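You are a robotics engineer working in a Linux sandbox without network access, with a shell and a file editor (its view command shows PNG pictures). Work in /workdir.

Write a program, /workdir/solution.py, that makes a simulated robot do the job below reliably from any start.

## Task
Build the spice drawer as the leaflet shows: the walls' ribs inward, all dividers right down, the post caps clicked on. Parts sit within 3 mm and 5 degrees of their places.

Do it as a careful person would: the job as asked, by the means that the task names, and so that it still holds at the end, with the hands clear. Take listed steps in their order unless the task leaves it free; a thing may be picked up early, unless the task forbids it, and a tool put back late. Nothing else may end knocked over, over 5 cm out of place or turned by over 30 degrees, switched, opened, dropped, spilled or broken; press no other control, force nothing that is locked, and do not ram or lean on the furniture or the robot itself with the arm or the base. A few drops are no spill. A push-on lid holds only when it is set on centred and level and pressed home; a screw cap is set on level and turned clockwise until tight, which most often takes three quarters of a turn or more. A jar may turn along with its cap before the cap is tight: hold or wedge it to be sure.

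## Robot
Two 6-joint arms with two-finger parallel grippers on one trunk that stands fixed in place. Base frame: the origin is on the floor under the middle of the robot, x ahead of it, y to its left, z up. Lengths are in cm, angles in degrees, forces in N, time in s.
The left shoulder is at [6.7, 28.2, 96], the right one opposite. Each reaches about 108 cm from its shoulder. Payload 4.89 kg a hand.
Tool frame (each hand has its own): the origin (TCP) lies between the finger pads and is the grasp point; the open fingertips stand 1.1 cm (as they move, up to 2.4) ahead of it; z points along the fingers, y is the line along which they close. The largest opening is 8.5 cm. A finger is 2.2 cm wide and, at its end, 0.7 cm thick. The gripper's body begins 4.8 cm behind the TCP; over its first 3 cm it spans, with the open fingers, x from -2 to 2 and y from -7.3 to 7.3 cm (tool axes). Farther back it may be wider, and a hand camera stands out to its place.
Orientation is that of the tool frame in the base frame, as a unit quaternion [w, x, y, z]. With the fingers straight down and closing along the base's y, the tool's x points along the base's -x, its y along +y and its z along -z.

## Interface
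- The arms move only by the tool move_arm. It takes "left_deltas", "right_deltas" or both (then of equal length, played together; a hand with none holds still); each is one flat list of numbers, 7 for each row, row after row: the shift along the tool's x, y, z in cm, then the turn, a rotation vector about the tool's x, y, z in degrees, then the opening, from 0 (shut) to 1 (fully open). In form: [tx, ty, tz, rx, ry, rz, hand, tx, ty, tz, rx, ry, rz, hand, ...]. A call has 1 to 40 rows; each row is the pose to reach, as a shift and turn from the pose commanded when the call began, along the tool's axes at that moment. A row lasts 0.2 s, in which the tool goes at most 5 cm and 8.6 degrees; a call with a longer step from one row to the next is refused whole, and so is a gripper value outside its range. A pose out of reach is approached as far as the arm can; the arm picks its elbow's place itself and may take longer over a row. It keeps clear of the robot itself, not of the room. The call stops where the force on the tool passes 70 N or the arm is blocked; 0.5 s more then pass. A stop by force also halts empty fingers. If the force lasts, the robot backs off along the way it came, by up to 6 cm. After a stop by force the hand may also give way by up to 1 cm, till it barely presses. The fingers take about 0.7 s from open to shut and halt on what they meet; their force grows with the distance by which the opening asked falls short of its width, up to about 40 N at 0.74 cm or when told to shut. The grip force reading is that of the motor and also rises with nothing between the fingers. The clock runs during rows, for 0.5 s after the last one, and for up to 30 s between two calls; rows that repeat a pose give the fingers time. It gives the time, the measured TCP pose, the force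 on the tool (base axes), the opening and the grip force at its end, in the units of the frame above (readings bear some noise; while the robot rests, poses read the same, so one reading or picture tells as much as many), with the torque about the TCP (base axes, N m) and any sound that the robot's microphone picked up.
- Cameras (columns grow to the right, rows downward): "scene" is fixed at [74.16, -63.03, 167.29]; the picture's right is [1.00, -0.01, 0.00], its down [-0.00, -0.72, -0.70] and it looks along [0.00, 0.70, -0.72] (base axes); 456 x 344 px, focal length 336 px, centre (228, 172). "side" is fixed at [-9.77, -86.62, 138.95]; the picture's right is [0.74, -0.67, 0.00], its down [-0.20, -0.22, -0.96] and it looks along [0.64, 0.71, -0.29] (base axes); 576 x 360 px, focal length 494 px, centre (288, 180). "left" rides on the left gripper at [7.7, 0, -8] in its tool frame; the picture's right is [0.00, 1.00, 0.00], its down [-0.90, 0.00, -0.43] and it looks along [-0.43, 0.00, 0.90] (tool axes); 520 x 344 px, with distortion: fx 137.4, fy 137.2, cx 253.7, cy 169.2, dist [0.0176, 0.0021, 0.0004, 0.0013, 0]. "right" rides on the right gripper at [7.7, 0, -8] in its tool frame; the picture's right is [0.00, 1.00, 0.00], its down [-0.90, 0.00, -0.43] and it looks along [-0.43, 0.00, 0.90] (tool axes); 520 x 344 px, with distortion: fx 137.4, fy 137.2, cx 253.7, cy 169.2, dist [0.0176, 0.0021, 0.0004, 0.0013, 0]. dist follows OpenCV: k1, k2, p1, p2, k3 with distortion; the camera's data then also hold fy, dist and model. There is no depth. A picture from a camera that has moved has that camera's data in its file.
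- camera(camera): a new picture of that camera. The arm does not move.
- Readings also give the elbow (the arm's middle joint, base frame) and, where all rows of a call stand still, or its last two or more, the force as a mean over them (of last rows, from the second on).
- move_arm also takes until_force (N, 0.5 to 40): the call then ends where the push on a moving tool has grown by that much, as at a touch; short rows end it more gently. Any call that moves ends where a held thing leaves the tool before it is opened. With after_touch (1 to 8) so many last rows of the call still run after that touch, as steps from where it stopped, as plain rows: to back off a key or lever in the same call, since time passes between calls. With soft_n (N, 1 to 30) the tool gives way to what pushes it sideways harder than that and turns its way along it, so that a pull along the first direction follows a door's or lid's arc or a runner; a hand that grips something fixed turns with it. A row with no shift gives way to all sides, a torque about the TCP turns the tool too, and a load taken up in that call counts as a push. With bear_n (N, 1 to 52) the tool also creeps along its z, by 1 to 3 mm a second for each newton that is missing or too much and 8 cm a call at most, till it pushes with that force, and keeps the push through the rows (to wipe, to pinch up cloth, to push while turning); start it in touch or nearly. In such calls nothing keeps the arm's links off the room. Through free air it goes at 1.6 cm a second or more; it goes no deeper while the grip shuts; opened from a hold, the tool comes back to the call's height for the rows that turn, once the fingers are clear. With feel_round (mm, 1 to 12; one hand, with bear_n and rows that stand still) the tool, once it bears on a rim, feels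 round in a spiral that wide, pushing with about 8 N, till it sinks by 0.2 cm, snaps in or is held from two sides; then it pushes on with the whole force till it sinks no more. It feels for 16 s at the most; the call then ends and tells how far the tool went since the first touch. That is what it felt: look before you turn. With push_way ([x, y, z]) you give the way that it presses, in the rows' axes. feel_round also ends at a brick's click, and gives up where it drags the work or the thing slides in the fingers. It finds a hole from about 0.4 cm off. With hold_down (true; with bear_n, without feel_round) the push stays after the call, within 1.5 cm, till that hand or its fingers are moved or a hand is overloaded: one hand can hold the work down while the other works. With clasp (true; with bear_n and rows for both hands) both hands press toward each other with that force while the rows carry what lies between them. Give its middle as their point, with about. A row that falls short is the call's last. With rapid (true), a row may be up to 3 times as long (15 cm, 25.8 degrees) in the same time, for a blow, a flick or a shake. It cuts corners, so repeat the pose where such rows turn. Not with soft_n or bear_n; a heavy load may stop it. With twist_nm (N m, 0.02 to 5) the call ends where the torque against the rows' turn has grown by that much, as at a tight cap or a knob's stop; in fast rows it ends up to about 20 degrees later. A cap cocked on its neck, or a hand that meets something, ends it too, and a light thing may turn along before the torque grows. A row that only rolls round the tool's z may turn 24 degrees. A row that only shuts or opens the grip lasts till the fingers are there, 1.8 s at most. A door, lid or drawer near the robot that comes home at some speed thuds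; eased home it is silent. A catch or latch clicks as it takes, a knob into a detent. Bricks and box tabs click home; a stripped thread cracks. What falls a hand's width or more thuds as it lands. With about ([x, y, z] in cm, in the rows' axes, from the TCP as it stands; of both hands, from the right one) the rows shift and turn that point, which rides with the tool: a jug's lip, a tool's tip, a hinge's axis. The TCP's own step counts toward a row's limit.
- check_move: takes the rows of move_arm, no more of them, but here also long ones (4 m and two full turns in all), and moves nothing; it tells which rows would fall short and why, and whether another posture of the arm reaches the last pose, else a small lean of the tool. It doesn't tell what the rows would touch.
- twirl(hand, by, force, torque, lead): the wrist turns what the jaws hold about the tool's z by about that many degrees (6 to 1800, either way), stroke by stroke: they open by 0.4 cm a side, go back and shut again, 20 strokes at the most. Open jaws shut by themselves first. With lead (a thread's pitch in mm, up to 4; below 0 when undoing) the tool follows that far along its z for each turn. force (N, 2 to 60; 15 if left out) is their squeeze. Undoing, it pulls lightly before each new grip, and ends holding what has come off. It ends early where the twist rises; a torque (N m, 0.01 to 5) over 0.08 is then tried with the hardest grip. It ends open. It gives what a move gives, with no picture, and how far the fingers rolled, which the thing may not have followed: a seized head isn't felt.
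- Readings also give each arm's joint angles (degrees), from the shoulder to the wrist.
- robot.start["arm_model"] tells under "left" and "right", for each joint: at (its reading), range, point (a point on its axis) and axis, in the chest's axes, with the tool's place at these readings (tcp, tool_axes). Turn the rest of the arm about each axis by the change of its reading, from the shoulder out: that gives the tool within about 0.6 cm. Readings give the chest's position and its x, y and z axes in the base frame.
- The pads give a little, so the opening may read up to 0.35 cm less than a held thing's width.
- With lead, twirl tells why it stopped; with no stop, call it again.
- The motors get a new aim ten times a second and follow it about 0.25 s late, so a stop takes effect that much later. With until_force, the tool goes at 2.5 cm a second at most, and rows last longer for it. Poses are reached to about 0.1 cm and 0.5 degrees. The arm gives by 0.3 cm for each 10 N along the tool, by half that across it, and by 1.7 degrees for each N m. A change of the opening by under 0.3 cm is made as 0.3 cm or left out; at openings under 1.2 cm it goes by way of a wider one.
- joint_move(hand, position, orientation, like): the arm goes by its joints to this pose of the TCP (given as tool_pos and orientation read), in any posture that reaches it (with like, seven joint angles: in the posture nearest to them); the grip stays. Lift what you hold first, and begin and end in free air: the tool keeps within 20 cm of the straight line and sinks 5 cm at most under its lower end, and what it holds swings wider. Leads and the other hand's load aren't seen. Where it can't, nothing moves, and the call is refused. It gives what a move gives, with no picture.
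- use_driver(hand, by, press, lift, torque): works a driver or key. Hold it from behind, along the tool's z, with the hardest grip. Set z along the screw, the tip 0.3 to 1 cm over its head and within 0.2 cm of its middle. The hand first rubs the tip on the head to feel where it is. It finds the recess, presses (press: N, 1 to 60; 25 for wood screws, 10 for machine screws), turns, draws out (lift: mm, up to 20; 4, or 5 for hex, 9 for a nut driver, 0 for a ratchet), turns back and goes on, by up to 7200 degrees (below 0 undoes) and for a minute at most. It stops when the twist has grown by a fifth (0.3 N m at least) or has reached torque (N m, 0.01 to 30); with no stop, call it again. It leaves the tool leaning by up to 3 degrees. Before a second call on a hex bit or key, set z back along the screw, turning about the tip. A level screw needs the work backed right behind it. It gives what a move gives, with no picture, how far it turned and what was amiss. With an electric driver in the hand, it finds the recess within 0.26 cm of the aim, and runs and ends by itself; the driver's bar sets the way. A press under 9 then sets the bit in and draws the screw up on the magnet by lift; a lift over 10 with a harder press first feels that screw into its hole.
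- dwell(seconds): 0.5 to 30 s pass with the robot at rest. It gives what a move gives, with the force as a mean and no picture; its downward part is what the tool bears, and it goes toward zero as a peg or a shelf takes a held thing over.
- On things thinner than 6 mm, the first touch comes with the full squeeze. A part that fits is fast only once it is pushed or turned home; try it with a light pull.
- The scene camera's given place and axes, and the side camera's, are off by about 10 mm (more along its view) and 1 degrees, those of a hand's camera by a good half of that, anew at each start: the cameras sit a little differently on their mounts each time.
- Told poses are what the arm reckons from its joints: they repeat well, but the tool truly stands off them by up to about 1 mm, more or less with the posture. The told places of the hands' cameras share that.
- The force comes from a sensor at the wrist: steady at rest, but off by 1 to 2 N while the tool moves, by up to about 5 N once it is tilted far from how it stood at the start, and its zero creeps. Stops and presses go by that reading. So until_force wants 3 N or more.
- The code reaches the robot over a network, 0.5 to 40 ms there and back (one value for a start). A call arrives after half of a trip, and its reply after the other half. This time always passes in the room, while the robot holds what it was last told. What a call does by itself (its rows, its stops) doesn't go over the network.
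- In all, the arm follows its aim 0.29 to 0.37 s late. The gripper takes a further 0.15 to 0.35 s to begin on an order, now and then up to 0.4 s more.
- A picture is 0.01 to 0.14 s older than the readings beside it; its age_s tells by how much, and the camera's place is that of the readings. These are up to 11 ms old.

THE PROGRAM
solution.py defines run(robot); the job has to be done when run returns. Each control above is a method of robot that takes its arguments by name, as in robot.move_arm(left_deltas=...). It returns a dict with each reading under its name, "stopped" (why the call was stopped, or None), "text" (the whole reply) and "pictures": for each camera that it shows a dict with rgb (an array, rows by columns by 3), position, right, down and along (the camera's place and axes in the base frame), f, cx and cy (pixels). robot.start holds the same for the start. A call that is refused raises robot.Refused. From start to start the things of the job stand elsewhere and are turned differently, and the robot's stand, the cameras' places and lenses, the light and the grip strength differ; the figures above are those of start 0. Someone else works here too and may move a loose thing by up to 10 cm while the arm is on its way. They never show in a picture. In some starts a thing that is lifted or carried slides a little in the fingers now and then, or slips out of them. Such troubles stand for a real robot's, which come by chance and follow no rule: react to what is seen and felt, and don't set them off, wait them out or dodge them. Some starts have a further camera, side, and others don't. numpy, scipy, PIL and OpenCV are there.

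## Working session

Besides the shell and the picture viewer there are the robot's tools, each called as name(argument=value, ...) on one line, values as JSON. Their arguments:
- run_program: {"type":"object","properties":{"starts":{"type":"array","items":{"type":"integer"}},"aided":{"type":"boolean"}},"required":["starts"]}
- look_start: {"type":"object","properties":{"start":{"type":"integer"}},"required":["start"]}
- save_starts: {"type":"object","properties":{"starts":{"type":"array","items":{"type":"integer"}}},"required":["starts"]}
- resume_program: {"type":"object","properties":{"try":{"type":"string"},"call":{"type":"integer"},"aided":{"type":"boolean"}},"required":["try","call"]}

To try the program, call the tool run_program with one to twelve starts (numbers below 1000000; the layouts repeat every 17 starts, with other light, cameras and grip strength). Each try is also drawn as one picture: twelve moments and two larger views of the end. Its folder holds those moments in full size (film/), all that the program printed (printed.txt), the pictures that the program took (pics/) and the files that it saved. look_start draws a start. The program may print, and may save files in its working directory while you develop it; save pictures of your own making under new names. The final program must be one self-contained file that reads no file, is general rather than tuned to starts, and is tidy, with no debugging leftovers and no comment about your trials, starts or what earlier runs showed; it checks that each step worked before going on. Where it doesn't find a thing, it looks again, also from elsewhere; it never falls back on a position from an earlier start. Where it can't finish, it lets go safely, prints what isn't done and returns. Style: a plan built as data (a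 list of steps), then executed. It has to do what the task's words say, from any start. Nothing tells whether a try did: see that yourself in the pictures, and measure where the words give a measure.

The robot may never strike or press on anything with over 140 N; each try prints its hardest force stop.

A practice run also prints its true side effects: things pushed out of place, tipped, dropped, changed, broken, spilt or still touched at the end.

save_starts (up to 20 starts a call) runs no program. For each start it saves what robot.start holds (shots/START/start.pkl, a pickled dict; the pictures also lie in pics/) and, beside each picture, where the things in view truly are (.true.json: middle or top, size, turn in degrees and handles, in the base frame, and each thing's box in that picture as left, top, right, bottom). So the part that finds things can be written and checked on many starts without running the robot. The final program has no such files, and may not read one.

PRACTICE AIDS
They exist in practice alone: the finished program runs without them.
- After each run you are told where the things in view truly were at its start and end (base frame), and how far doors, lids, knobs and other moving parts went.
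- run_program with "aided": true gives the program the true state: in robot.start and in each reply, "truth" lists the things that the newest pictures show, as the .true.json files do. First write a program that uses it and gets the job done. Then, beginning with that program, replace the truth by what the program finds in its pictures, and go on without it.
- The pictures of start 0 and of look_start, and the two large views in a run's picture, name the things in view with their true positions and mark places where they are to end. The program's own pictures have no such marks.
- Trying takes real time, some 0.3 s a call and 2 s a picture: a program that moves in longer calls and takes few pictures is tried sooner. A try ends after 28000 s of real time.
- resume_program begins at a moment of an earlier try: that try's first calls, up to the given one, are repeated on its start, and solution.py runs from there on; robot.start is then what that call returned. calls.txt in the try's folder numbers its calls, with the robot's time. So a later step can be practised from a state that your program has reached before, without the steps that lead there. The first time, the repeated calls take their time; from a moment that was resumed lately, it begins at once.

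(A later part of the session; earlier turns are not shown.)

```bash
cd /workdir; cat src/70_hand* src/75_build* src/80_plan*
```

```text
# ---------------------------------------------------------------------------------- handling
# A place is a pose in the base's axes.

AWKWARD = 6
PARTED = 11
SWINGS = turn(y=[-15, -11, -7, -4, 4, 7, 11, 15])


class Handler(Scene):
    """Takes parts up and sets them down."""

    def costs(self, part, pose, grasps=None):
        """For each arm and grasp, the cost of taking the part from a pose or setting it there."""
        grasps, solids = grasps or GRASPS[part.kind], self.solids([part])
        return np.array([grasps.costs(arm, pose, solids)[0] for arm in self.arms])

    def rests(self, part, count=40):
        """Free places on or beside the base where a part can be left for a while."""
        kind = part.kind
        x, y, yaw = grid(np.arange(-15, 7, 3), np.arange(-42, 43, 6), np.arange(0, 360, 45))
        level = np.where((abs(x) < 10) & (abs(y) < 13), 0, -1.6)
        stance = shift(z=1.4) @ turn(y=90) @ shift(z=-3.5) if kind is POST else np.eye(4)
        places = shift(x, y, level) @ turn(z=yaw) @ stance
        places = places[(yaw < 360 / len(kind.spins)) | (kind is POST)]
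        boxes = (shift(z=1.2) @ self.base.pose @ places)[:, None] @ kind.solids
        inland = spot(between(self.layout, boxes))[:, 0, 0] > -15.5
        places = places[inland & (clearance(boxes, self.solids([part])) > 1.15)]
        order = np.argsort(length(spot(places)) + self.random.uniform(0, 12, len(places)))
        return places[order[:count]]

    def scheme(self, part, place):
        """The arm, set of grasps and grasp that take a part up for a place, and the rest that
        it needs on the way for a new grip, if any."""
        grasps = GRASPS[part.kind]
        taking = self.costs(part, part.pose) + grasps.flaws
        setting = self.costs(part, self.base.pose @ place)
        options = [(taking + setting, grasps, None)]
        if options[0][0].min() > AWKWARD and np.isfinite(taking.min()):
            for rest in self.rests(part):
                resting = self.costs(part, self.base.pose @ rest)
                onward = (resting + grasps.flaws + setting).min() + 2
                options.append((taking + resting + onward, grasps, rest))
        if all(np.isinf(costs.min()) for costs, *_ in options):
            onward = np.minimum(setting.min(1, keepdims=True), AWKWARD)[::-1]
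            options = [(self.costs(part, part.pose, grasps) + grasps.flaws + onward, grasps, None)
                       for grasps in RESCUES[part.kind]]
        costs, grasps, rest = min(options, key=lambda option: option[0].min())
        if np.isinf(costs.min()):
            raise Lost(f"no hand can take a {part.kind.name} from where it lies")
        arm, grasp = np.unravel_index(costs.argmin(), costs.shape)
        return self.arms[arm], grasps, grasp, rest

    def locate(self, part, views):
        """Fits a loose part to new views of it."""
        others = self.solids([part])
        mark = settle(part, loose_doubt(part), views, others, 3)
        confirmed, shown = evidence(part, views[-1:], others)
        if mark < SEEN or confirmed < 0.2 * shown - 3:
            raise Lost(f"a {part.kind.name} is not where it was")
        part.pose = shift(z=max(WORKTOP - lowest(part.boxes), 0)) @ part.pose

    def inspect(self, arm, part, count=2, avoid=()):
        """Looks closely at a loose part to find its pose and which way up it is."""
        views = self.look(arm, [part], count, avoid=avoid)
        if part.kind is not CAP and not stands(part):
            settle(part, loose_doubt(part), views, self.solids([part]), 2, part.kind.flips)
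        self.locate(part, views)
        if part.kind is CAP and upturned(part, views, self.solids([part])):
            part.pose = part.pose @ CAP.flips[1]
        return views

    def clasp(self, arm, tool, width):
        """Moves in along the fingers and shuts them on something of that width."""
        arm.glide(arm.line(tool @ shift(z=-3), 0.4))
        if arm.feel(tool, 6, 0.15) > 0.35:
            raise Lost(f"the {arm.name} hand met something on its way in")
        opening = arm.opening
        arm.grip(0)
        if not max(width - 0.5, 0.3) < arm.gap < width + 0.3:
            arm.grip(opening)
            raise Lost(f"the {arm.name} hand missed its grip")

    def seize(self, arm, part, grasps, tool, views):
        """Grips a part with the tool at a pose in the part's axes."""
        arm.grip(grasps.opening)
        self.travel(arm, part.pose @ tool @ shift(z=-(PARTED if self.other(arm).held else APPROACH)))
        self.locate(part, [*views, self.shoot(arm)])
        self.clasp(arm, part.pose @ tool, grasps.width)
        arm.held, arm.hold = part, np.linalg.inv(tool)

    def take(self, arm, part, grasps, grasp, views):
        solids = self.solids([part])
        spin = grasps.costs(arm, part.pose, solids)[1][grasp]
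        self.seize(arm, part, grasps, spin @ grasps.tools[grasp], views)
        if arm.feel(shift(z=headroom(part.kind, part.pose, solids)) @ arm.aim, 20, 0.2) > 0.5:
            raise Trouble(f"a {part.kind.name} is stuck")

    def meeting(self, giver, place):
        """A tool pose at which the other hand can take the held part over for a place, and that
        hand's pose in the part's axes."""
        part, taker = giver.held, self.other(giver)
        grasps, giving = GRASPS[part.kind], np.linalg.inv(giver.hold)
        tools, way = chain(part.kind.spins, grasps.tools), shift(z=np.linspace(0, -PARTED, 4))
        setting = grasps.costs(taker, self.base.pose @ place, self.solids([part]))[0]
        room = clearance(tools[:, None] @ chain(way, hand_boxes(grasps.opening)),
                         chain(giving, way, hand_boxes(giver.gap)))
        costs = np.resize(np.minimum(setting, 2 * AWKWARD) + grasps.flaws, len(tools))
        costs += np.where(room > 0.2, 2 / np.maximum(room, 0.2), np.inf)

        middles = self.random.uniform((-13, -10, 12), (-3, 10, 24), (6000, 3))
        turns = Rotation.random(len(middles), 0).as_rotvec(degrees=True)
        poses = self.layout @ from_twist(np.c_[middles, turns]) @ shift(z=-part.kind.height / 2)
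        poses = poses[np.isfinite(giver.strain(poses[:, None] @ giving @ way).max(1))]
        for tool in tools[np.argsort(costs)[:min(60, np.isfinite(costs).sum())]]:
            out, into = poses[:, None] @ giving @ way, poses[:, None] @ tool @ way
            strain = (giver.strain(out) + taker.strain(into)).max(1) + 0.05 * poses[:, 2, 3]
            for k in np.argsort(strain)[:min(30, np.isfinite(strain).sum())]:
                apart = clearance(taker.sweep(into[k], WIDEST)[:, :4],
                                  np.concatenate(giver.sweep(out[k], WIDEST)), 5)
                if min(*self.room(giver, out[k], alone=True), *self.room(taker, into[k], alone=True),
                       *(apart - 2)) > 2:
                    return out[k, 0], tool
        raise NoWay(f"the hands cannot meet to pass a {part.kind.name}")

    def hand_over(self, giver, place):
        """Passes the held part to the other hand, in a grip for the place. Returns that arm."""
        part, taker = giver.held, self.other(giver)
        for _ in range(3):
            pose, tool = self.meeting(giver, place)
            self.park(taker)
            self.travel(giver, pose)
            views = self.inspect(taker, part, 3, giver.boxes())
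            before, giver.hold = giver.hold, between(giver.pose, part.pose)
            if length(to_twist(between(before, giver.hold))[3:]) < 15:
                self.seize(taker, part, GRASPS[part.kind], tool, views)
                self.let_go(giver, PARTED)
                self.park(giver)
                return taker
        raise Trouble(f"it is not clear which way up a {part.kind.name} is")

    def fetch(self, part, place):
        """Takes a part up with a grip that suits the place. Returns the arm."""
        self.sought = part
        for _ in range(4):
            views = self.inspect(self.scheme(part, place)[0], part)
            arm, grasps, grasp, rest = self.scheme(part, place)
            self.take(arm, part, grasps, grasp, views)
            if rest is not None:
                self.leave(arm, rest)
                continue
            if grasps is not GRASPS[part.kind] or np.isinf(self.aim_at(arm, place)[1]):
                arm = self.hand_over(arm, place)
            if np.isfinite(self.aim_at(arm, place)[1]):
                return arm
            self.put_aside(arm)
        raise Trouble(f"no good grip on a {part.kind.name} was found")

    def aim_at(self, arm, place):
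        """The place as the held part is best turned for it, that turn's cost and the headroom."""
        part = arm.held
        places, solids = place @ part.kind.spins, self.solids([part])
        rise = headroom(part.kind, self.base.pose @ place, solids)
        costs = awkwardness(arm, self.tool_at(arm, places), GRASPS[part.kind].opening, solids, rise)
        return places[costs.argmin()], costs.min(), rise

    def tool_at(self, arm, place):
        return self.base.pose @ place @ np.linalg.inv(arm.hold)

    def hover(self, arm, place):
        """Holds the part over a place and measures it against the base with both cameras.
        Returns the place as the part is turned for it, and the height."""
        part = arm.held
        for _ in range(3):
            place, cost, rise = self.aim_at(arm, place)
            if np.isinf(cost):
                raise Trouble(f"the grip on a {part.kind.name} does not suit its place")
            tools = shift(z=[rise, rise / 2, 0]) @ self.tool_at(arm, place)
            way = self.sweep(arm, np.array([*tools, tools[-1] @ shift(z=-APPROACH)]))
            self.travel(arm, tools[0])
            views = self.look(self.other(arm), [part, self.base], 2, [self.shoot(arm)],
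                              np.concatenate(way))
            swings = between(arm.hold, shift(z=1) @ SWINGS @ shift(z=-1) @ arm.hold)
            if self.measure(part, HELD_DOUBT, views, swings) < SEEN / 2:
                raise Lost(f"a {part.kind.name} is not where it was gripped")
            arm.hold = between(arm.pose, part.pose)
            miss = to_twist(between(tools[-1], self.tool_at(arm, place)))
            if length(miss[:3]) < 1 and length(miss[3:]) < 4:
                return place, rise
        raise Trouble(f"a {part.kind.name} does not hold still in the fingers")

    def measure(self, part, doubt, views, swings=np.eye(4)[None]):
        """Fits a part and the base together, so that their offset comes out precisely. A poor
        fit is tried again from farther off. Returns the quality of the part's fit."""
        self.find_frame(views)
        rival, others = Thing(part.kind, part.pose), self.solids([part])
        mark = settle(part, doubt, views, others, 5)
        if mark < SEEN and settle(rival, np.multiply(doubt, 2), views, others, 5, swings) > 1.3 * mark:
            part.pose = rival.pose
        doubts = {part: doubt, self.base: FLAT_DOUBT}
        for view in views[1:]:
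            view.mount = Thing(None, view.mount.pose)
            doubts[view.mount] = SWAY_DOUBT
        refine(doubts, views, self.solids([part, self.base]), (2, 1.5, 1.5))
        return quality(part, views, self.solids([part]))

    def let_go(self, arm, back=APPROACH):
        arm.held = None
        arm.grip(min(arm.gap + 1, WIDEST))
        arm.feel(arm.aim @ shift(z=-back), 10, 0.3)

    def leave(self, arm, rest):
        """Sets the held part down at a rest."""
        rest = self.hover(arm, rest)[0]
        tool = self.tool_at(arm, rest)
        arm.glide(arm.line(shift(z=1.5) @ tool, 0.3))
        if arm.feel(shift(z=-0.3) @ tool, 4) > 0.8:
            raise Trouble("something is in the way of a part being set down")
        arm.held.pose = self.base.pose @ rest
        self.let_go(arm)

    def put_aside(self, arm):
        """Gets rid of the held part: at a rest, or else straight down till it touches."""
        rests = self.rests(arm.held)
        costs = np.array([self.aim_at(arm, rest)[1] for rest in rests])
        for rest in rests[np.argsort(costs)[:2]]:
            try:
                return self.leave(arm, rest)
            except Trouble:
                if not arm.held:
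                    raise
        arm.feel(shift(z=WORKTOP - lowest(arm.held.boxes)) @ arm.aim, 4, 0.2)
        return self.let_go(arm)

    def free_hands(self):
        for arm in self.arms:
            if arm.held or arm.aim[2, 3] < WORKTOP + 18:
                self.back_out(arm)
        for arm in self.arms:
            if arm.held:
                self.put_aside(arm)
        for arm in sorted(self.arms, key=lambda arm: -arm.aim[2, 3]):
            self.park(arm)
# ---------------------------------------------------------------------------------- building

# How far a home may truly lie from where it is seen: along the part, across it, and askew,
# which is across at its +x end and the opposite way at its -x end.
OFFSETS = np.vstack([(0, 0, 0), np.random.default_rng(0).normal(0, (0.14, 0.08, 0.05), (500, 3))])

# The heights at which the ends of a plate have just passed the tops of the posts, walls and
# ribs, and those at which a caught end would show at the latest.
ENTERED = (6.5, 4.5)
STAGES = (6.5, 5.5, 4.5, 3.5)

# Poses of the shut hand over a point that it presses on, with the lowest edge of its tips there.
TAMPS = chain(turn(z=np.arange(0, 360, 30)),
              [turn(y=tilt) @ shift(x=-np.sign(tilt)) for tilt in range(-45, 46, 15)],
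              DOWN @ shift(z=-fingertip(0)))


def chances(end):
    """For each offset tried and each true one, the chance that an end of a part goes in;
    end 0 stands for both."""
    if end == 0:
        return chances(1) * chances(-1)
    along, across, askew = np.moveaxis(OFFSETS[:, None] - OFFSETS, -1, 0)
    return expit((0.12 - end * along) / 0.03) * expit((0.09 - abs(across + end * askew)) / 0.02)


class Builder(Handler):
    """Puts the drawer together."""

    def assign(self, kind, numbers):
        """The loose part and the home that are easiest to pair, with a view to the others.
        Parts that lie on the base or on top of something go first."""
        parts = [part for part in self.parts if part.kind is kind]
        if not parts:
            raise Lost(f"a {kind.name} is missing")
        taking = np.array([self.costs(part, part.pose) for part in parts]) + GRASPS[kind].flaws
        setting = np.array([self.costs(parts[0], self.base.pose @ HOMES[kind][number])
                            for number in numbers])
        costs = np.minimum((taking[:, None] + setting).min((2, 3)),
                           np.minimum(taking.min((1, 2)), 20)[:, None] + 2 * AWKWARD)
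        costs[[self.in_the_way(part) for part in parts]] -= 100
        i, j = min(zip(*linear_sum_assignment(costs)), key=costs.__getitem__)
        return parts[i], numbers[j]

    def in_the_way(self, part):
        below = shift(z=-np.arange(0.6, 10))[:, None] @ part.boxes
        others = [other.boxes for other in (self.base, *self.parts) if other is not part]
        return clearance(below, np.concatenate(others)).min() < -0.3

    def lower(self, arm, tool, height):
        """Lowers the held part from a height over a tool pose. Returns None once it is down,
        else the height at which it was blocked and the end that caught, if that is felt."""
        arm.glide(arm.line(shift(z=height) @ tool, 0.1))
        free = arm.pitch
        for stage in [stage for stage in STAGES if stage < height and arm.held.kind.width < 1]:
            left = arm.feel(shift(z=stage) @ tool, 8)
            if arm.reply["stopped"]:
                return stage + left, 0
            if abs(arm.pitch - free) > 0.35:
                return stage + 0.5 if stage in ENTERED else np.inf, np.sign(free - arm.pitch)
        left = arm.feel(shift(z=-0.3) @ tool, 8) - 0.3
        return (left, 0) if left > 0.35 else None

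    def insert(self, arm, home):
        """Lowers the held part into its home; where it is blocked, tries the likeliest offsets."""
        kind = arm.held.kind
        for _ in range(3):
            place, rise = self.hover(arm, home)
            height, offset, belief = rise - 0.5, 0, np.ones(len(OFFSETS))
            for _ in range(8):
                along, across, askew = OFFSETS[offset]
                jog = shift(along, across) @ turn(z=np.degrees(2 * askew / max(kind.length, 6)))
                tool = self.tool_at(arm, place @ jog)
                block = self.lower(arm, tool, height)
                if block is None:
                    return place
                height, end = block[0] + 0.5, block[1]
                if height > rise:
                    break
                arm.feel(shift(z=height) @ tool, 15)
                belief *= 1 - chances(end)[offset]
                offset = np.argmax(chances(0) @ belief)
            arm.feel(shift(z=rise) @ tool, 15)
        raise Trouble(f"a {kind.name} does not go in")

    def tamp(self, part, home):
        """Presses on the top of a part with shut fingers, and checks that it is right down."""
        kind = part.kind
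        for x in (-0.25 * kind.length, 0.25 * kind.length) if kind.width < 1 else (0,):
            crown = shift(x, 0, kind.top)
            tools, solids = shift(z=0.6) @ part.pose @ crown @ TAMPS, self.solids()
            costs = np.array([awkwardness(arm, tools, 0, solids, 3) + 6 * (1 + tools[:, 2, 2])
                              for arm in self.arms])
            if np.isinf(costs.min()):
                raise Trouble(f"no hand can press on a {kind.name}")
            arm, best = np.unravel_index(costs.argmin(), costs.shape)
            arm, level = self.arms[arm], (self.base.pose @ home @ crown @ TAMPS[best])[2, 3]
            arm.grip(0)
            self.travel(arm, shift(z=3) @ tools[best])
            arm.feel(shift(z=level - tools[best][2, 3] - 0.5) @ tools[best], 4)
            height = arm.press(55 if kind is CAP else 20)[2, 3] - level
            arm.glide(arm.line(shift(z=3) @ tools[best], 0.3))
            if not -0.5 < height < 0.25:
                raise Trouble(f"a {kind.name} does not go right down")

    def astray(self, part, place):
        """How far a part's edges are from their place at the most, sideways and upward."""
        points = part.kind.edges[:, :3]
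        offsets = carry(part.pose, points) - carry(self.base.pose @ place, points)
        return length(offsets[:, :2]).max(), offsets[:, 2].max()

    def confirm(self, arm, part, place):
        """Looks whether a part that was let go is in its place, and presses it down if need be."""
        other = self.other(arm)
        views = self.look(other, [part, self.base], 1, [self.shoot(arm), self.shoot(other)])
        mark = self.measure(part, HOME_DOUBT, views)
        aside, above = self.astray(part, place)
        if mark < SEEN / 2 or aside > 0.8:
            raise Lost(f"a {part.kind.name} is not in its place")
        if above > 0.25 or part.kind is CAP:
            self.tamp(part, place)

    def install(self, kind, numbers):
        """Builds in a part of this kind at each of these homes."""
        while todo := [number for number in numbers if (kind, number) not in self.built]:
            part, number = self.assign(kind, todo)
            arm = self.fetch(part, HOMES[kind][number])
            clicks = arm.clicks
            place = self.insert(arm, HOMES[kind][number])
            arm.press(35 if kind is CAP else 8)
            self.let_go(arm)
            part.pose = self.base.pose @ place
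            if kind is not CAP or arm.clicks == clicks:
                self.confirm(arm, part, place)
            self.parts.remove(part)
            self.built.append((kind, number))
            self.base.kind = self.shape()

    def stage_caps(self):
        """Puts the caps that lie behind or before the base onto it."""
        for cap in [part for part in self.parts if part.kind is CAP]:
            x, y, _ = spot(between(self.base.pose, cap.pose))
            if abs(x) > 14 and abs(y) < 21:
                spots = shift(x=-5, y=np.sign(y) * np.array([5, -5, 0]))
                boxes = (shift(z=3) @ self.base.pose @ spots)[:, None] @ swollen(CAP.solids, 1)
                rest = spots[np.argmax(clearance(boxes, self.solids([self.base]), 3))]
                self.leave(self.fetch(cap, rest), rest)

    def slide(self, distance):
        """Moves the frame by its near wall till it is that much nearer than it was laid out."""
        goal = self.layout @ shift(x=-min(distance, max(self.layout[0, 3] - 71.5, 0)))
        grasps, wall = GRASPS[LONG_WALL], HOMES[LONG_WALL][0]
        costs = np.array([sum(grasps.costs(arm, pose @ wall, self.solids([self.base]))[0]
                              for pose in (self.base.pose, goal)) for arm in self.arms])
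        costs += 5 * grasps.flaws
        arm, grasp = np.unravel_index(costs.argmin(), costs.shape)
        arm, handle = self.arms[arm], wall @ grasps.tools[grasp]
        arm.grip(grasps.opening)
        self.travel(arm, self.base.pose @ handle @ shift(z=-APPROACH))
        self.find_frame([self.shoot(arm)])
        self.make_way(arm, (goal @ handle)[None])
        self.clasp(arm, self.base.pose @ handle, LONG_WALL.width)
        arm.feel(goal @ handle, 25, 0.1)
        motion = arm.pose @ np.linalg.inv(self.base.pose @ handle)
        for part in self.parts:
            if inside(spot(shift(z=-1) @ part.pose)[None], self.base.boxes[:1])[0]:
                part.pose = motion @ part.pose
        self.base.pose = self.base.pose @ from_twist(
            to_twist(between(self.base.pose, motion @ self.base.pose)) * (1, 1, 0, 0, 0, 1))
        self.let_go(arm)
        self.find_frame([self.shoot(arm)])
        if length(spot(self.base.pose) - spot(goal)) > 0.8:
            raise Trouble("the frame did not follow the hand")

    def review(self, views):
        """Checks the parts that are built in. Returns those that have left their homes."""
        strays = []
        for kind, number in self.built:
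            home = HOMES[kind][number]
            part, rival = (Thing(kind, self.base.pose @ home) for _ in range(2))
            others = np.concatenate([self.solids([self.base]),
                                     self.base.pose @ self.shape((kind, number)).solids])
            near = nearest(views, part)
            mark = settle(part, HOME_DOUBT, near, others, 2)
            better = settle(rival, (0.8, 0.8, 0.8, 3, 3, 3), near, others, 8)
            self.note(kind, number, mark, better, self.astray(part, home), self.astray(rival, home))
        return strays

    def note(self, *a):
        pass

    def recover(self, stray):
        """Frees the hands and looks round afresh."""
        if self.sought in self.parts and not any(arm.held for arm in self.arms):
            self.parts.remove(self.sought)
        self.free_hands()
        if self.parts or self.built:
            views = self.survey(stray)
            self.take_stock(views)
            self.review(views)

    def attempt(self, action, *details, tries=10):
        """Carries out a step of the plan; after trouble, recovers and goes on with it."""
        for number in range(tries):
            try:
                if number:
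                    self.recover(stray=number > 1)
                return action(self, *details)
            except Trouble:
                if number == tries - 1:
                    raise
# -------------------------------------------------------------------------------------- plan

PLAN = [
    ("find the base and the parts", Builder.get_bearings),
    ("fetch the caps from behind the base", Builder.stage_caps),
    ("set in the four posts", Builder.install, POST, [0, 1, 2, 3]),
    ("slide in the near long wall", Builder.install, LONG_WALL, [0]),
    ("draw the frame within reach", Builder.slide, 10),
    ("slide in the far long wall", Builder.install, LONG_WALL, [1]),
    ("slide in the short walls", Builder.install, SHORT_WALL, [0, 1]),
    ("push the frame back", Builder.slide, 3.5),
    ("click on the four caps", Builder.install, CAP, [0, 1, 2, 3]),
    ("slide in the long dividers", Builder.install, LONG_DIVIDER, [0, 1, 2]),
    ("slide in the cross dividers", Builder.install, CROSS_DIVIDER, [0, 1, 2, 3]),
]


def run(robot):
    builder = Builder(robot)
    for number, (_, action, *details) in enumerate(PLAN):
        try:
            builder.attempt(action, *details)
        except Trouble as trouble:
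            print(f"Stopped, as {trouble}. Not done:", "; ".join(step[0] for step in PLAN[number:]))
            break
    try:
        builder.free_hands()
    except Trouble as trouble:
        print(f"The hands are not clear, as {trouble}.")
```

```bash
cd /workdir; cat dev/x_log.py dev/x_drop.py dev/surv.py dev/load.py
```

```text
import sys, time, pickle, functools, traceback
np.set_printoptions(precision=2, suppress=True, linewidth=200)
_T0 = time.time(); _S = {'clock': 0, 'n': 0, 'depth': 0, 'pics': 0, 'truth': None, 'B': None}
_LOG = open('log.txt', 'w')
def _log(*a):
    print(f"[{_S['clock']:6.1f} c{_S['n']}]" + ' ' * _S['depth'], *a, flush=True, file=_LOG)
    if a[0] in ('!!', 'STOP', 'END real') and _S.setdefault('said', 0) < 0 or a[0] == 'END real': _S['said'] += 1; print(f"c{_S['n']}", *[str(x)[:110] for x in a])
def _move(r, k): return r.move_arm(**k)
class _Spy:
    def __init__(s, r): s.r, s.start, s.Refused = r, r.start, r.Refused
    def move_arm(s, **k):
        _S['n'] += 1; o = _move(s.r, k); _S['clock'] = o['clock']
        h = [l for l in o['text'].split('\n') if 'heard' in l]
        if h: _log('SOUND', h)
        if o['stopped'] and 'as much as was asked' not in o['stopped']: _log('STOP', o['stopped'])
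        return o
    def camera(s, **k):
        _S['n'] += 1; o = s.r.camera(**k); _S['pics'] += 1; _S['truth'] = o.get('truth'); return o
def _f(x):
    if isinstance(x, Arm): return x.name
    if isinstance(x, Thing): return f"{x.kind.name}@{spot(x.pose)}"
    if isinstance(x, Kind): return x.name
    if isinstance(x, np.ndarray) and x.shape == (4, 4): return str(spot(x))
    if isinstance(x, (list, tuple)): return '[' + ','.join(map(_f, x)) + ']' if len(x) < 5 else f'<{len(x)}>'
    if isinstance(x, View): return 'v'
    if isinstance(x, float): return f'{x:.2f}'
    return str(x)
def _wrap(cls, name, after=None):
    fn = getattr(cls, name)
    @functools.wraps(fn)
    def w(self, *a, **k):
        _log(name, *map(_f, a)); _S['depth'] += 1
        try:
            o = fn(self, *a, **k)
            if after: after(self, o, *a)
            return o
        except Trouble as e:
            if not getattr(e, 'said', 0): e.said = 1; _log('!!', type(e).__name__, e)
            raise
        finally: _S['depth'] -= 1
    setattr(cls, name, w)
def _tilt(T): return f"{np.degrees(np.arccos(-T[2,2])):.0f}"
def _after_scheme(s, o, part, place):
    G = o[1]; T = G.tools[o[2]] @ shift(z=fingertip(G.width))
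    _log('->', o[0].name, 'set', RESCUES[part.kind].index(G), f'x{T[0,3]:.1f} z{T[2,3]:.1f} t{np.degrees(np.arctan2(-T[0,2],-T[2,2])):.0f}', 'rest', _f(o[3]))
_measure = Handler.measure
def _vd(views): return [dict(told=v.told, mount=v.mount.pose, arms=v.arms, lens=v.lens, image=v.image.clip(0, 255).round().astype(np.uint8), filled=v.filled.astype(np.uint8), faint=v.faint) for v in views]
def _meas(s, part, doubt, views, *a):
    p0, b0 = part.pose, s.base.pose
    dump = dict(views=_vd(views),
                kind=part.kind.name, pose=p0, base=b0, built=[(k.name, n) for k, n in s.built], others=s.solids([part, s.base]), doubt=doubt, truth=_S['truth'])
    try: return _measure(s, part, doubt, views, *a)
    finally:
        dump.update(pose1=part.pose, base1=s.base.pose); pickle.dump(dump, open(f"m{_S['n']:04d}.pkl", 'wb'))
        _log('measure', len(views), 'part', to_twist(between(p0, part.pose)), 'base', to_twist(between(b0, s.base.pose))[[0, 1, 5]],
             f'q {quality(part, views, s.solids([part])):.2f} {quality(s.base, views, s.solids([s.base])):.2f}', 'rel', to_twist(between(s.base.pose, part.pose))[:3])
Handler.measure = _meas
_locate = Handler.locate
def _loc(s, part, views):
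    p0 = part.pose
    try: _locate(s, part, views)
    finally: _log('locate', to_twist(between(p0, part.pose)), f'q {quality(part, views, s.solids([part])):.2f}', np.array(evidence(part, views[-1:], s.solids([part]))))
Handler.locate = _loc
_grip = Arm.grip
def _gr(s, o):
    _grip(s, o)
    if o == 0: _log('gap', s.gap, s.reply[s.name + '_finger_force'], 'F', s.reply[s.name + '_wrist_force'])
Arm.grip = _gr
_press = Arm.press
def _pr(s, f):
    z = s.pose[2, 3]; o = _press(s, f); _log('press', f, f'sank {z - o[2, 3]:.2f}'); return o
Arm.press = _pr
_feel = Arm.feel
def _fe(s, goal, force, pace=0.1):
    o = _feel(s, goal, force, pace)
    if 'pitch' in _S and s.held: _S['pitch'].append(s.pitch)
    if s.reply['stopped'] or o > 0.45: _log(f'feel {force} left {o:.2f}', 'F', s.reply[s.name + '_wrist_force'], 'T', s.reply[s.name + '_ft_torque'], 'miss', spot(s.pose) - spot(goal))
    return o
Arm.feel = _fe
for _n in 'get_bearings stage_caps install slide take leave hover insert let_go free_hands put_aside review hand_over recover tamp'.split():
    if hasattr(Builder, _n): _wrap([c for c in Builder.__mro__ if _n in c.__dict__][0], _n)
_wrap(Handler, 'scheme', _after_scheme)
_wrap(Handler, 'meeting', lambda s, o, *a: _log('meet at', spot(o[0]), o[0][:3, 2], 'tool', spot(o[1]), o[1][:3, 2]))
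_wrap(Handler, 'inspect', lambda s, o, arm, part, *a: _log('inspected', to_twist(between(s.layout, part.pose)).round(1), 'up', part.pose[2, :3]))
_lower = Builder.lower
def _lo(s, arm, tool, height):
    _S['pitch'] = []; o = _lower(s, arm, tool, height); _log('lower', f'{height:.1f}', 'pitch', np.array(_S.pop('pitch')), '->', o and np.array(o)); return o
Builder.lower = _lo
Builder.note = lambda s, kind, n, a, b, c, d: _log('built', kind.name, n, f'{a:.2f} {b:.2f}', np.array(c), np.array(d))
_stock = Scene.take_stock
def _st(s, views):
    dump = dict(views=_vd(views), parts=[(p.kind.name, p.pose) for p in s.parts], base=s.base.pose, layout=s.layout, built=[(k.name, n) for k, n in s.built], truth=_S['truth'],
                sought=s.sought and (s.sought.kind.name, s.sought.pose))
    try: _stock(s, views)
    finally:
        dump.update(parts1=[(p.kind.name, p.pose) for p in s.parts], base1=s.base.pose, missing=[k.name for k in s.missing()])
        pickle.dump(dump, open(f"s{_S['n']:04d}.pkl", 'wb'))
Scene.take_stock = _st
_astray = Builder.astray
def _as(s, *a):
    o = _astray(s, *a)
    if sys._getframe(1).f_code.co_name == 'confirm': _log('astray', np.array(o))
    return o
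Builder.astray = _as
_wrap(Scene, 'take_stock', lambda s, o, *a: _log('stock', [k.name for k in s.missing()], [(p.kind.name, to_twist(between(s.layout, p.pose)).round(1).tolist()) for p in s.parts[::-1]]))
PLAN = [(w, getattr(Builder, a.__name__), *d) for w, a, *d in PLAN]
_run = run
def run(robot):
    try: _run(_Spy(robot))
    finally: _log('END real', round(time.time() - _T0), 'pics', _S['pics'])
_DROP = dict(rng=None, left=None, arm=None, done=set())
_P = {CAP: 0.35, POST: 0.3}
_take0 = Handler.take
def _take(s, arm, part, *a):
    _take0(s, arm, part, *a)
    if _DROP['rng'] is None: _DROP['rng'] = np.random.default_rng(int(abs(s.layout[:2, 3]).sum() * 1e5) % 99991)
    rng = _DROP['rng']; key = (part.kind.name, len(s.built))
    if key not in _DROP['done'] and rng.random() < _P.get(part.kind, 0.4):
        _DROP['done'].add(key); _DROP.update(left=rng.uniform(0.15, 1), arm=arm)
Handler.take = _take
def _move(r, k):
    arm = _DROP['arm']; name = arm and arm.name + '_deltas'
    if name in k and _DROP['left'] is not None and len(k[name]) > 35:
        rows = np.reshape(k[name], (-1, 7)); at = int(_DROP['left'] * len(rows)); _DROP['left'] = None
        if arm.held:
            rows = np.vstack([rows, rows[-1:]])[:at + 3][:40]; rows[at:, 6] = min((arm.gap + 0.9) / 8.5, 1)
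            o = dict(r.move_arm(**{name: rows.ravel().tolist()})); o['stopped'] = 'DROP: the held thing left the tool'
            return o
    return r.move_arm(**k)
_attempt = Builder.attempt
def _att(s, action, *details):
    stuck, n = 0, 0
    while True:
        mark = (len(s.built), len(_DROP['done']))
        try:
            if n: s.recover(stray=stuck > 0)
            return action(s, *details)
        except Trouble:
            n += 1; stuck = stuck + 1 if mark == (len(s.built), len(_DROP['done'])) else 0
            if stuck > 1: raise
Builder.attempt = _att
import os
def survey(n):
    f=sorted(glob.glob(f'/workdir/runs/0*_start{n}/survey.pkl'))[0]; return pickle.load(open(f,'rb'))
LAY=[1,2,3,4,7,8,9,11,12,13,14,15,16]
def sheet(ims,cols,f='/workdir/v/a.png',scale=1):
    ims=[cv2.resize(np.asarray(i).astype(np.uint8),None,fx=scale,fy=scale,interpolation=cv2.INTER_CUBIC) for i in ims]
    h=max(i.shape[0] for i in ims); w=max(i.shape[1] for i in ims)
    ims=[np.pad(i,((0,h-i.shape[0]+2),(0,w-i.shape[1]+2),(0,0))) for i in ims]
    while len(ims)%cols: ims.append(0*ims[0])
    Image.fromarray(np.vstack([np.hstack(ims[k:k+cols]) for k in range(0,len(ims),cols)])).save(f)
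class Dummy:
    start=pickle.load(open('/workdir/shots/0/start.pkl','rb'))
def views_of(d):
    arms=[Arm(Dummy,'left'),Arm(Dummy,'right')]; V=[]
    for s in d['shots']:
        bx=np.concatenate([np.concatenate([a.skeleton(a.posture(T)[0])[1],T@hand_boxes(g)]) for a,T,g in zip(arms,s['poses'],s['gaps'])])
        v=View(s['pic'],arms[s['arm']=='right'],bx); v.tag=s['tag']; v.arm=s['arm']; V.append(v)
    return arms,V
NONE=np.zeros((0,4,4))
def overlay(v,parts,others=NONE,s=2,around=None,r=60):
    im=np.clip(v.image,0,255).astype(np.uint8); o=np.zeros(2)
    if around is not None:
        c=v.project(np.array([around]))[0]; o=np.round(c-r); im=cv2.warpAffine(im,np.float32([[1,0,-o[0]],[0,1,-o[1]]]),(2*r,2*r))
    im=cv2.resize(im,None,fx=s,fy=s,interpolation=cv2.INTER_CUBIC)
    solids=np.concatenate([others,*(p.boxes for p in parts)])
    for p in parts:
        P,off,sure,_=sightings(p,v,solids,1.5)
        if len(P):
          for u,g in zip(v.project(P),sure*np.exp(-(off/.9)**2)):
            cv2.circle(im,tuple(int(round(a)) for a in (u-o+.5)*s-.5),1,(0,255,0) if g>.25 else (255,0,0),-1)
    return im
def calibrated(n):
    cal=pickle.load(open('/workdir/v/cal.pkl','rb')); d=survey(n); arms,V=views_of(d)
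    for a,m in zip(arms,cal[n][0]):
        a.mount.pose=m; vs=[v for v in V if v.mount is a.mount]; b=Thing(BASE,cal[n][1])
        refine({b:(2,2,.04,.01,.01,3),a.mount:(.7,)*6},vs,NONE,(2,1.5))
        for v in vs: v.told=cal[n][1]@np.linalg.inv(b.pose)@v.told
    return d,[v for v in V if v.tag!='park'],Thing(BASE,cal[n][1])
def truth_err(p,d):
    name={'post':'corner post','cap':'post cap'}.get(p.kind.name,p.kind.name)
    c=spot(p.pose@{POST:shift(z=3.35),LONG_WALL:shift(0,.35,3.5),SHORT_WALL:shift(0,.35,3.5)}.get(p.kind,shift(z=p.kind.height/2)))
    e=[c-t['centre'] for t in d['truth'] if t['name']==name]; return min(e,key=length)
KINDS={k.name:k for k in HOMES}
def dump(f):
    d=pickle.load(open(f,'rb')); V=[]
    for s in d['views']:
        v=View.__new__(View); v.__dict__.update(s); v.mount=Thing(None,s['mount']); v.image=s['image'].astype(np.float32); v.filled=s['filled'].astype(np.float32); V.append(v)
    base=Thing(BASE,d['base1'])
    for k,n in d['built']: base.kind=base.kind.joined(KINDS[k],HOMES[KINDS[k]][n])
    return d,V,Thing(KINDS[d['kind']],d['pose1']),base
def raw(v,around,r,s):
    return overlay(v,[],v.arms[:1],s,around,r)
import glob,sys,pickle,time,json
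import numpy as np
from PIL import Image
np.set_printoptions(precision=2,suppress=True,linewidth=170)
for _f in sorted(glob.glob('/workdir/src/*.py')): exec(compile(open(_f).read(),_f,'exec'))
```

```bash
cd /workdir; grep -h "lower" runs/014_*/log.txt | grep -v "None" | cut -c1-150 | head -70; echo; grep -h "lower" runs/014_*/log.txt | grep -c None; grep -h "lower" runs/014_*/log.txt | grep None | grep -v "pitch \[[^ ]*\]" | cut -c1-140 | head -40
```

```text
[ 340.6 c173]   lower 2.0 pitch [0.13] -> [0.8 0. ]
[ 345.0 c176]   lower 1.3 pitch [-0.26] -> [0.71 0.  ]
[ 455.0 c223]   lower 2.0 pitch [-0.4] -> [1.18 0.  ]
[1010.4 c491]   lower 8.5 pitch [-0.11 -0.11  0.23  0.34] -> [4.69 0.  ]
[1014.7 c494]   lower 5.2 pitch [0.69] -> [ 5. -1.]
[1020.9 c498]   lower 5.5 pitch [0.46 0.23] -> [4.7 0. ]
[1026.5 c502]   lower 5.2 pitch [0.11 0.11] -> [4.65 0.  ]
[1032.3 c506]   lower 5.2 pitch [0.23 0.57] -> [4.62 0.  ]
[1038.0 c510]   lower 5.1 pitch [0.12 0.  ] -> [4.61 0.  ]
[1043.8 c514]   lower 5.1 pitch [0.12 0.46] -> [4.58 0.  ]
[1049.5 c518]   lower 5.1 pitch [ 0.   -0.11] -> [4.64 0.  ]
[1068.5 c531]   lower 8.5 pitch [0.23 0.23 0.   0.23] -> [4.57 0.  ]
[1074.2 c535]   lower 5.1 pitch [0.34 0.57] -> [4.53 0.  ]
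[1079.9 c539]   lower 5.0 pitch [0.23 0.34] -> [4.56 0.  ]
[1085.7 c543]   lower 5.1 pitch [-0.11  0.11] -> [4.47 0.  ]
[1093.0 c548]   lower 5.0 pitch [-0.23 -0.    0.23] -> [3.75 0.  ]
[1098.6 c552]   lower 4.3 pitch [0.11 0.45] -> [3.57 0.  ]
[1104.4 c556]   lower 4.1 pitch [-0.23 -0.01] -> [3.49 0.  ]
[1108.8 c559]   lower 4.0 pitch [-0.69] -> [inf  1.]
[1122.4 c568]   lower 8.5 pitch [-0.4] -> [7.99 0.  ]
[1127.0 c571]   lower 8.5 pitch [-0.41] -> [7.87 0.  ]
[1131.8 c574]   lower 8.4 pitch [-0.66] -> [7.61 0.  ]
[1136.5 c577]   lower 8.1 pitch [-0.27] -> [7.35 0.  ]
[1141.0 c580]   lower 7.8 pitch [-0.37] -> [7.27 0.  ]
[1145.5 c583]   lower 7.8 pitch [-0.89] -> [7.22 0.  ]
[1150.1 c586]   lower 7.7 pitch [-0.5] -> [7.15 0.  ]
[1154.7 c589]   lower 7.6 pitch [-0.29] -> [7.18 0.  ]
[ 394.4 c188]   lower 2.0 pitch [0.03] -> [1.92 0.  ]
[ 399.0 c191]   lower 2.4 pitch [-0.14] -> [1.92 0.  ]
[ 403.5 c194]   lower 2.4 pitch [0.07] -> [1.92 0.  ]
[ 408.0 c197]   lower 2.4 pitch [0.13] -> [1.9 0. ]
[ 412.7 c200]   lower 2.4 pitch [-0.23] -> [1.93 0.  ]
[ 417.2 c203]   lower 2.4 pitch [0.14] -> [1.91 0.  ]
[ 421.7 c206]   lower 2.4 pitch [0.17] -> [1.89 0.  ]
[ 426.6 c209]   lower 2.4 pitch [-0.12] -> [1.88 0.  ]
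[ 438.7 c219]   lower 2.0 pitch [-0.02] -> [1.3 0. ]
[ 443.2 c222]   lower 1.8 pitch [-0.02] -> [1.32 0.  ]
[ 447.7 c225]   lower 1.8 pitch [-0.02] -> [1.34 0.  ]
[ 452.2 c228]   lower 1.8 pitch [0.31] -> [1.32 0.  ]
[ 456.7 c231]   lower 1.8 pitch [-0.18] -> [1.33 0.  ]
[ 461.4 c234]   lower 1.8 pitch [0.23] -> [1.3 0. ]
[ 465.8 c237]   lower 1.8 pitch [-0.07] -> [1.33 0.  ]
[ 470.7 c240]   lower 1.8 pitch [-0.17] -> [1.32 0.  ]
[ 484.1 c250]   lower 2.0 pitch [0.02] -> [1.15 0.  ]
[ 488.7 c253]   lower 1.6 pitch [0.04] -> [1.17 0.  ]
[ 493.2 c256]   lower 1.7 pitch [0.21] -> [1.16 0.  ]
[ 497.7 c259]   lower 1.7 pitch [0.35] -> [1.16 0.  ]
[ 502.2 c262]   lower 1.7 pitch [-0.13] -> [1.17 0.  ]
[ 506.8 c265]   lower 1.7 pitch [0.4] -> [1.16 0.  ]
[ 511.2 c268]   lower 1.7 pitch [0.05] -> [1.17 0.  ]
[ 516.2 c271]   lower 1.7 pitch [-0.11] -> [1.14 0.  ]
[ 881.9 c448]   lower 2.0 pitch [0.] -> [1.29 0.  ]
[ 886.4 c451]   lower 1.8 pitch [0.02] -> [1.23 0.  ]
[ 890.8 c454]   lower 1.7 pitch [-0.21] -> [1.21 0.  ]
[ 895.3 c457]   lower 1.7 pitch [0.24] -> [1.23 0.  ]
[ 899.8 c460]   lower 1.7 pitch [-0.13] -> [1.32 0.  ]
[ 904.3 c463]   lower 1.8 pitch [0.06] -> [1.24 0.  ]
[1038.0 c523]   lower 8.5 pitch [-0.82] -> [7. 1.]
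[1192.2 c597]   lower 8.5 pitch [0.65] -> [ 7. -1.]
[1197.0 c600]   lower 7.5 pitch [0.75] -> [ 7. -1.]
[1201.7 c603]   lower 7.5 pitch [0.75] -> [ 7. -1.]
[1206.4 c606]   lower 7.5 pitch [0.67] -> [ 7. -1.]
[1211.2 c609]   lower 7.5 pitch [0.73] -> [ 7. -1.]
[1215.9 c612]   lower 7.5 pitch [0.67] -> [ 7. -1.]
[1220.6 c615]   lower 7.5 pitch [0.67] -> [ 7. -1.]
[1225.4 c618]   lower 7.5 pitch [0.59] -> [ 7. -1.]
[1240.2 c628]   lower 8.5 pitch [0.73] -> [ 7. -1.]
[1244.9 c631]   lower 7.5 pitch [0.91] -> [ 7. -1.]
[1249.6 c634]   lower 7.5 pitch [0.65] -> [ 7. -1.]
[1254.6 c637]   lower 7.5 pitch [-0.17] -> [6.92 0.  ]

63
[ 466.7 c227]   lower 8.5 pitch [0.   0.   0.   0.   0.16] -> None
[ 863.0 c403]   lower 8.5 pitch [ 0.08  0.08  0.08  0.08 -0.07] -> None
[ 931.9 c435]   lower 8.5 pitch [ 0.17  0.17  0.17  0.17 -0.06] -> None
[ 492.3 c260]   lower 8.5 pitch [ 0.12  0.12  0.04  0.12 -0.04] -> None
[ 651.0 c327]   lower 8.5 pitch [ 0.06  0.06  0.06  0.06 -0.05] -> None
[ 719.5 c359]   lower 8.5 pitch [-0.06  0.06 -0.06 -0.06 -0.17] -> None
[ 785.9 c390]   lower 8.5 pitch [0.02 0.02 0.02 0.02 0.51] -> None
[ 871.6 c433]   lower 8.5 pitch [0.26 0.26 0.26 0.09 0.01] -> None
[ 940.0 c465]   lower 8.5 pitch [ 0.09  0.09  0.09  0.09 -0.26] -> None
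[ 747.8 c366]   lower 8.5 pitch [-0.01 -0.01 -0.01 -0.01 -0.18] -> None
[ 587.5 c283]   lower 8.5 pitch [-0.13 -0.13 -0.13 -0.13 -0.21] -> None
[ 827.2 c402]   lower 8.5 pitch [0.12 0.12 0.12 0.12 0.2 ] -> None
[1339.8 c688]   lower 8.5 pitch [0.31 0.31 0.31 0.31 0.43] -> None
[ 778.3 c387]   lower 8.5 pitch [-0.02 -0.01 -0.01 -0.1  -0.1 ] -> None
[1050.5 c530]   lower 7.5 pitch [0.08 0.08 0.08 0.08 0.24] -> None
[1503.7 c780]   lower 7.5 pitch [ 0.04  0.04  0.04  0.04 -0.29] -> None
[ 582.6 c285]   lower 8.5 pitch [0.11 0.11 0.11 0.11 0.11] -> None
```

```bash
cd /workdir; grep -h " built " runs/014_*/log.txt | sed 's/^[^]]*\] *//' | awk '{k=$2; if($3!~/^[0-9]/)k=$2" "$3; print}' | sort | awk 'NR%4==0' | cut -c1-100 | head -90; grep -B3 -A25 "Traceback" runs/014_start3/printed.txt | tail -30; tail -12 runs/014_start3/log.txt | cut -c1-300
```

```text
built long wall 0 0.46 0.46 [ 0.09 -0.04] [ 0.09 -0.04]
built long wall 0 0.47 0.48 [0.09 0.02] [0.09 0.01]
built long wall 0 0.52 0.52 [ 0.08 -0.03] [ 0.08 -0.03]
built long wall 0 0.57 0.57 [0.07 0.13] [0.07 0.13]
built long wall 0 0.61 0.61 [0.05 0.02] [0.05 0.02]
built long wall 1 0.46 0.46 [0.12 0.06] [0.12 0.06]
built long wall 1 0.52 0.52 [0.09 0.08] [0.08 0.08]
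built long wall 1 0.57 0.57 [0.09 0.02] [0.09 0.02]
built post 0 0.44 0.44 [ 0.1  -0.08] [ 0.1  -0.08]
built post 0 0.46 0.46 [ 0.1  -0.08] [ 0.11 -0.07]
built post 0 0.48 0.48 [ 0.1  -0.08] [ 0.1  -0.08]
built post 0 0.51 0.51 [ 0.06 -0.06] [ 0.06 -0.06]
built post 0 0.52 0.52 [ 0.09 -0.09] [ 0.09 -0.09]
built post 0 0.55 0.55 [ 0.1  -0.07] [ 0.1  -0.07]
built post 0 0.58 0.58 [ 0.06 -0.12] [ 0.06 -0.12]
built post 1 0.17 0.35 [0.48 0.25] [ 0.78 -0.02]
built post 1 0.40 0.40 [ 0.05 -0.1 ] [ 0.06 -0.1 ]
built post 1 0.43 0.43 [ 0.18 -0.11] [ 0.18 -0.11]
built post 1 0.45 0.45 [ 0.17 -0.03] [ 0.19 -0.02]
built post 1 0.49 0.49 [ 0.02 -0.11] [ 0.03 -0.1 ]
built post 1 0.52 0.52 [ 0.02 -0.14] [ 0.02 -0.14]
built post 1 0.59 0.59 [ 0.04 -0.14] [ 0.04 -0.14]
built post 2 0.45 0.45 [ 0.1  -0.03] [ 0.11 -0.02]
built post 2 0.47 0.47 [ 0.18 -0.15] [ 0.18 -0.15]
built post 2 0.49 0.48 [ 0.16 -0.  ] [ 0.16 -0.  ]
built post 2 0.52 0.52 [ 0.02 -0.17] [ 0.02 -0.16]
built post 2 0.53 0.53 [ 0.04 -0.07] [ 0.04 -0.08]
built post 2 0.54 0.54 [ 0.05 -0.1 ] [ 0.06 -0.12]
built post 2 0.55 0.55 [ 0.09 -0.08] [ 0.09 -0.07]
built post 3 0.41 0.41 [ 0.09 -0.06] [ 0.09 -0.07]
built post 3 0.42 0.42 [ 0.13 -0.03] [ 0.12 -0.03]
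built post 3 0.46 0.46 [ 0.07 -0.07] [ 0.07 -0.07]
built post 3 0.47 0.47 [ 0.05 -0.13] [ 0.06 -0.13]
built post 3 0.50 0.50 [ 0.12 -0.15] [ 0.13 -0.15]
built post 3 0.52 0.52 [ 0.12 -0.11] [ 0.13 -0.11]
built post 3 0.54 0.54 [ 0.09 -0.16] [ 0.09 -0.16]
built post 3 0.56 0.56 [ 0.09 -0.12] [ 0.09 -0.11]
built short wall 0 0.49 0.49 [0.08 0.05] [0.08 0.04]
built short wall 1 0.58 0.58 [0.11 0.03] [0.11 0.03]
c237 END real 825 pics 87
Traceback (most recent call last):
  File "solution.py", line 1790, in run
    try: _run(_Spy(robot))
         ~~~~^^^^^^^^^^^^^
  File "solution.py", line 1672, in run
    builder.attempt(action, *details)
    ~~~~~~~~~~~~~~~^^^^^^^^^^^^^^^^^^
  File "solution.py", line 1820, in _att
    return action(s, *details)
  File "solution.py", line 1715, in w
    o = fn(self, *a, **k)
  File "solution.py", line 1564, in install
    arm = self.fetch(part, HOMES[kind][number])
  File "solution.py", line 1338, in fetch
    views = self.inspect(self.scheme(part, place)[0], part)
  File "solution.py", line 1715, in w
    o = fn(self, *a, **k)
  File "solution.py", line 1260, in inspect
    self.locate(part, views)
    ~~~~~~~~~~~^^^^^^^^^^^^^
  File "solution.py", line 1742, in _loc
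    try: _locate(s, part, views)
[ 451.6 c227]    measure 3 part [ 0.05 -0.02 -0.11  0.04  0.81 -0.8 ] base [-0.01 -0.05 -0.18] q 0.43 0.57 rel [-11.94  14.97   2.39]
[ 456.1 c229]   lower 2.0 pitch [-0.11] -> None
[ 458.6 c231]  press 8 sank 0.01
[ 458.6 c231]  let_go right
[ 466.2 c237]  measure 3 part [-0.03  0.01  0.05  1.01 -0.66  0.22] base [-0.04 -0.04  0.12] q 0.49 0.51 rel [-11.95  15.08   0.04]
[ 466.2 c237]  astray [0.12 0.08]
[ 466.2 c237] install long wall [0]
[ 466.2 c237]  scheme long wall@[84.31 38.83 91.48] [-12.   0.   0.]
[ 466.2 c237]   -> left set 0 x0.0 z4.1 t-0 rest None
[ 466.2 c237]  inspect left long wall@[84.31 38.83 91.48]
[ 466.2 c237]   locate [ 0.  0.  0. -0. -0. -0.] q 0.00 [0 0]
[ 466.2 c237] END real 825 pics 87
```

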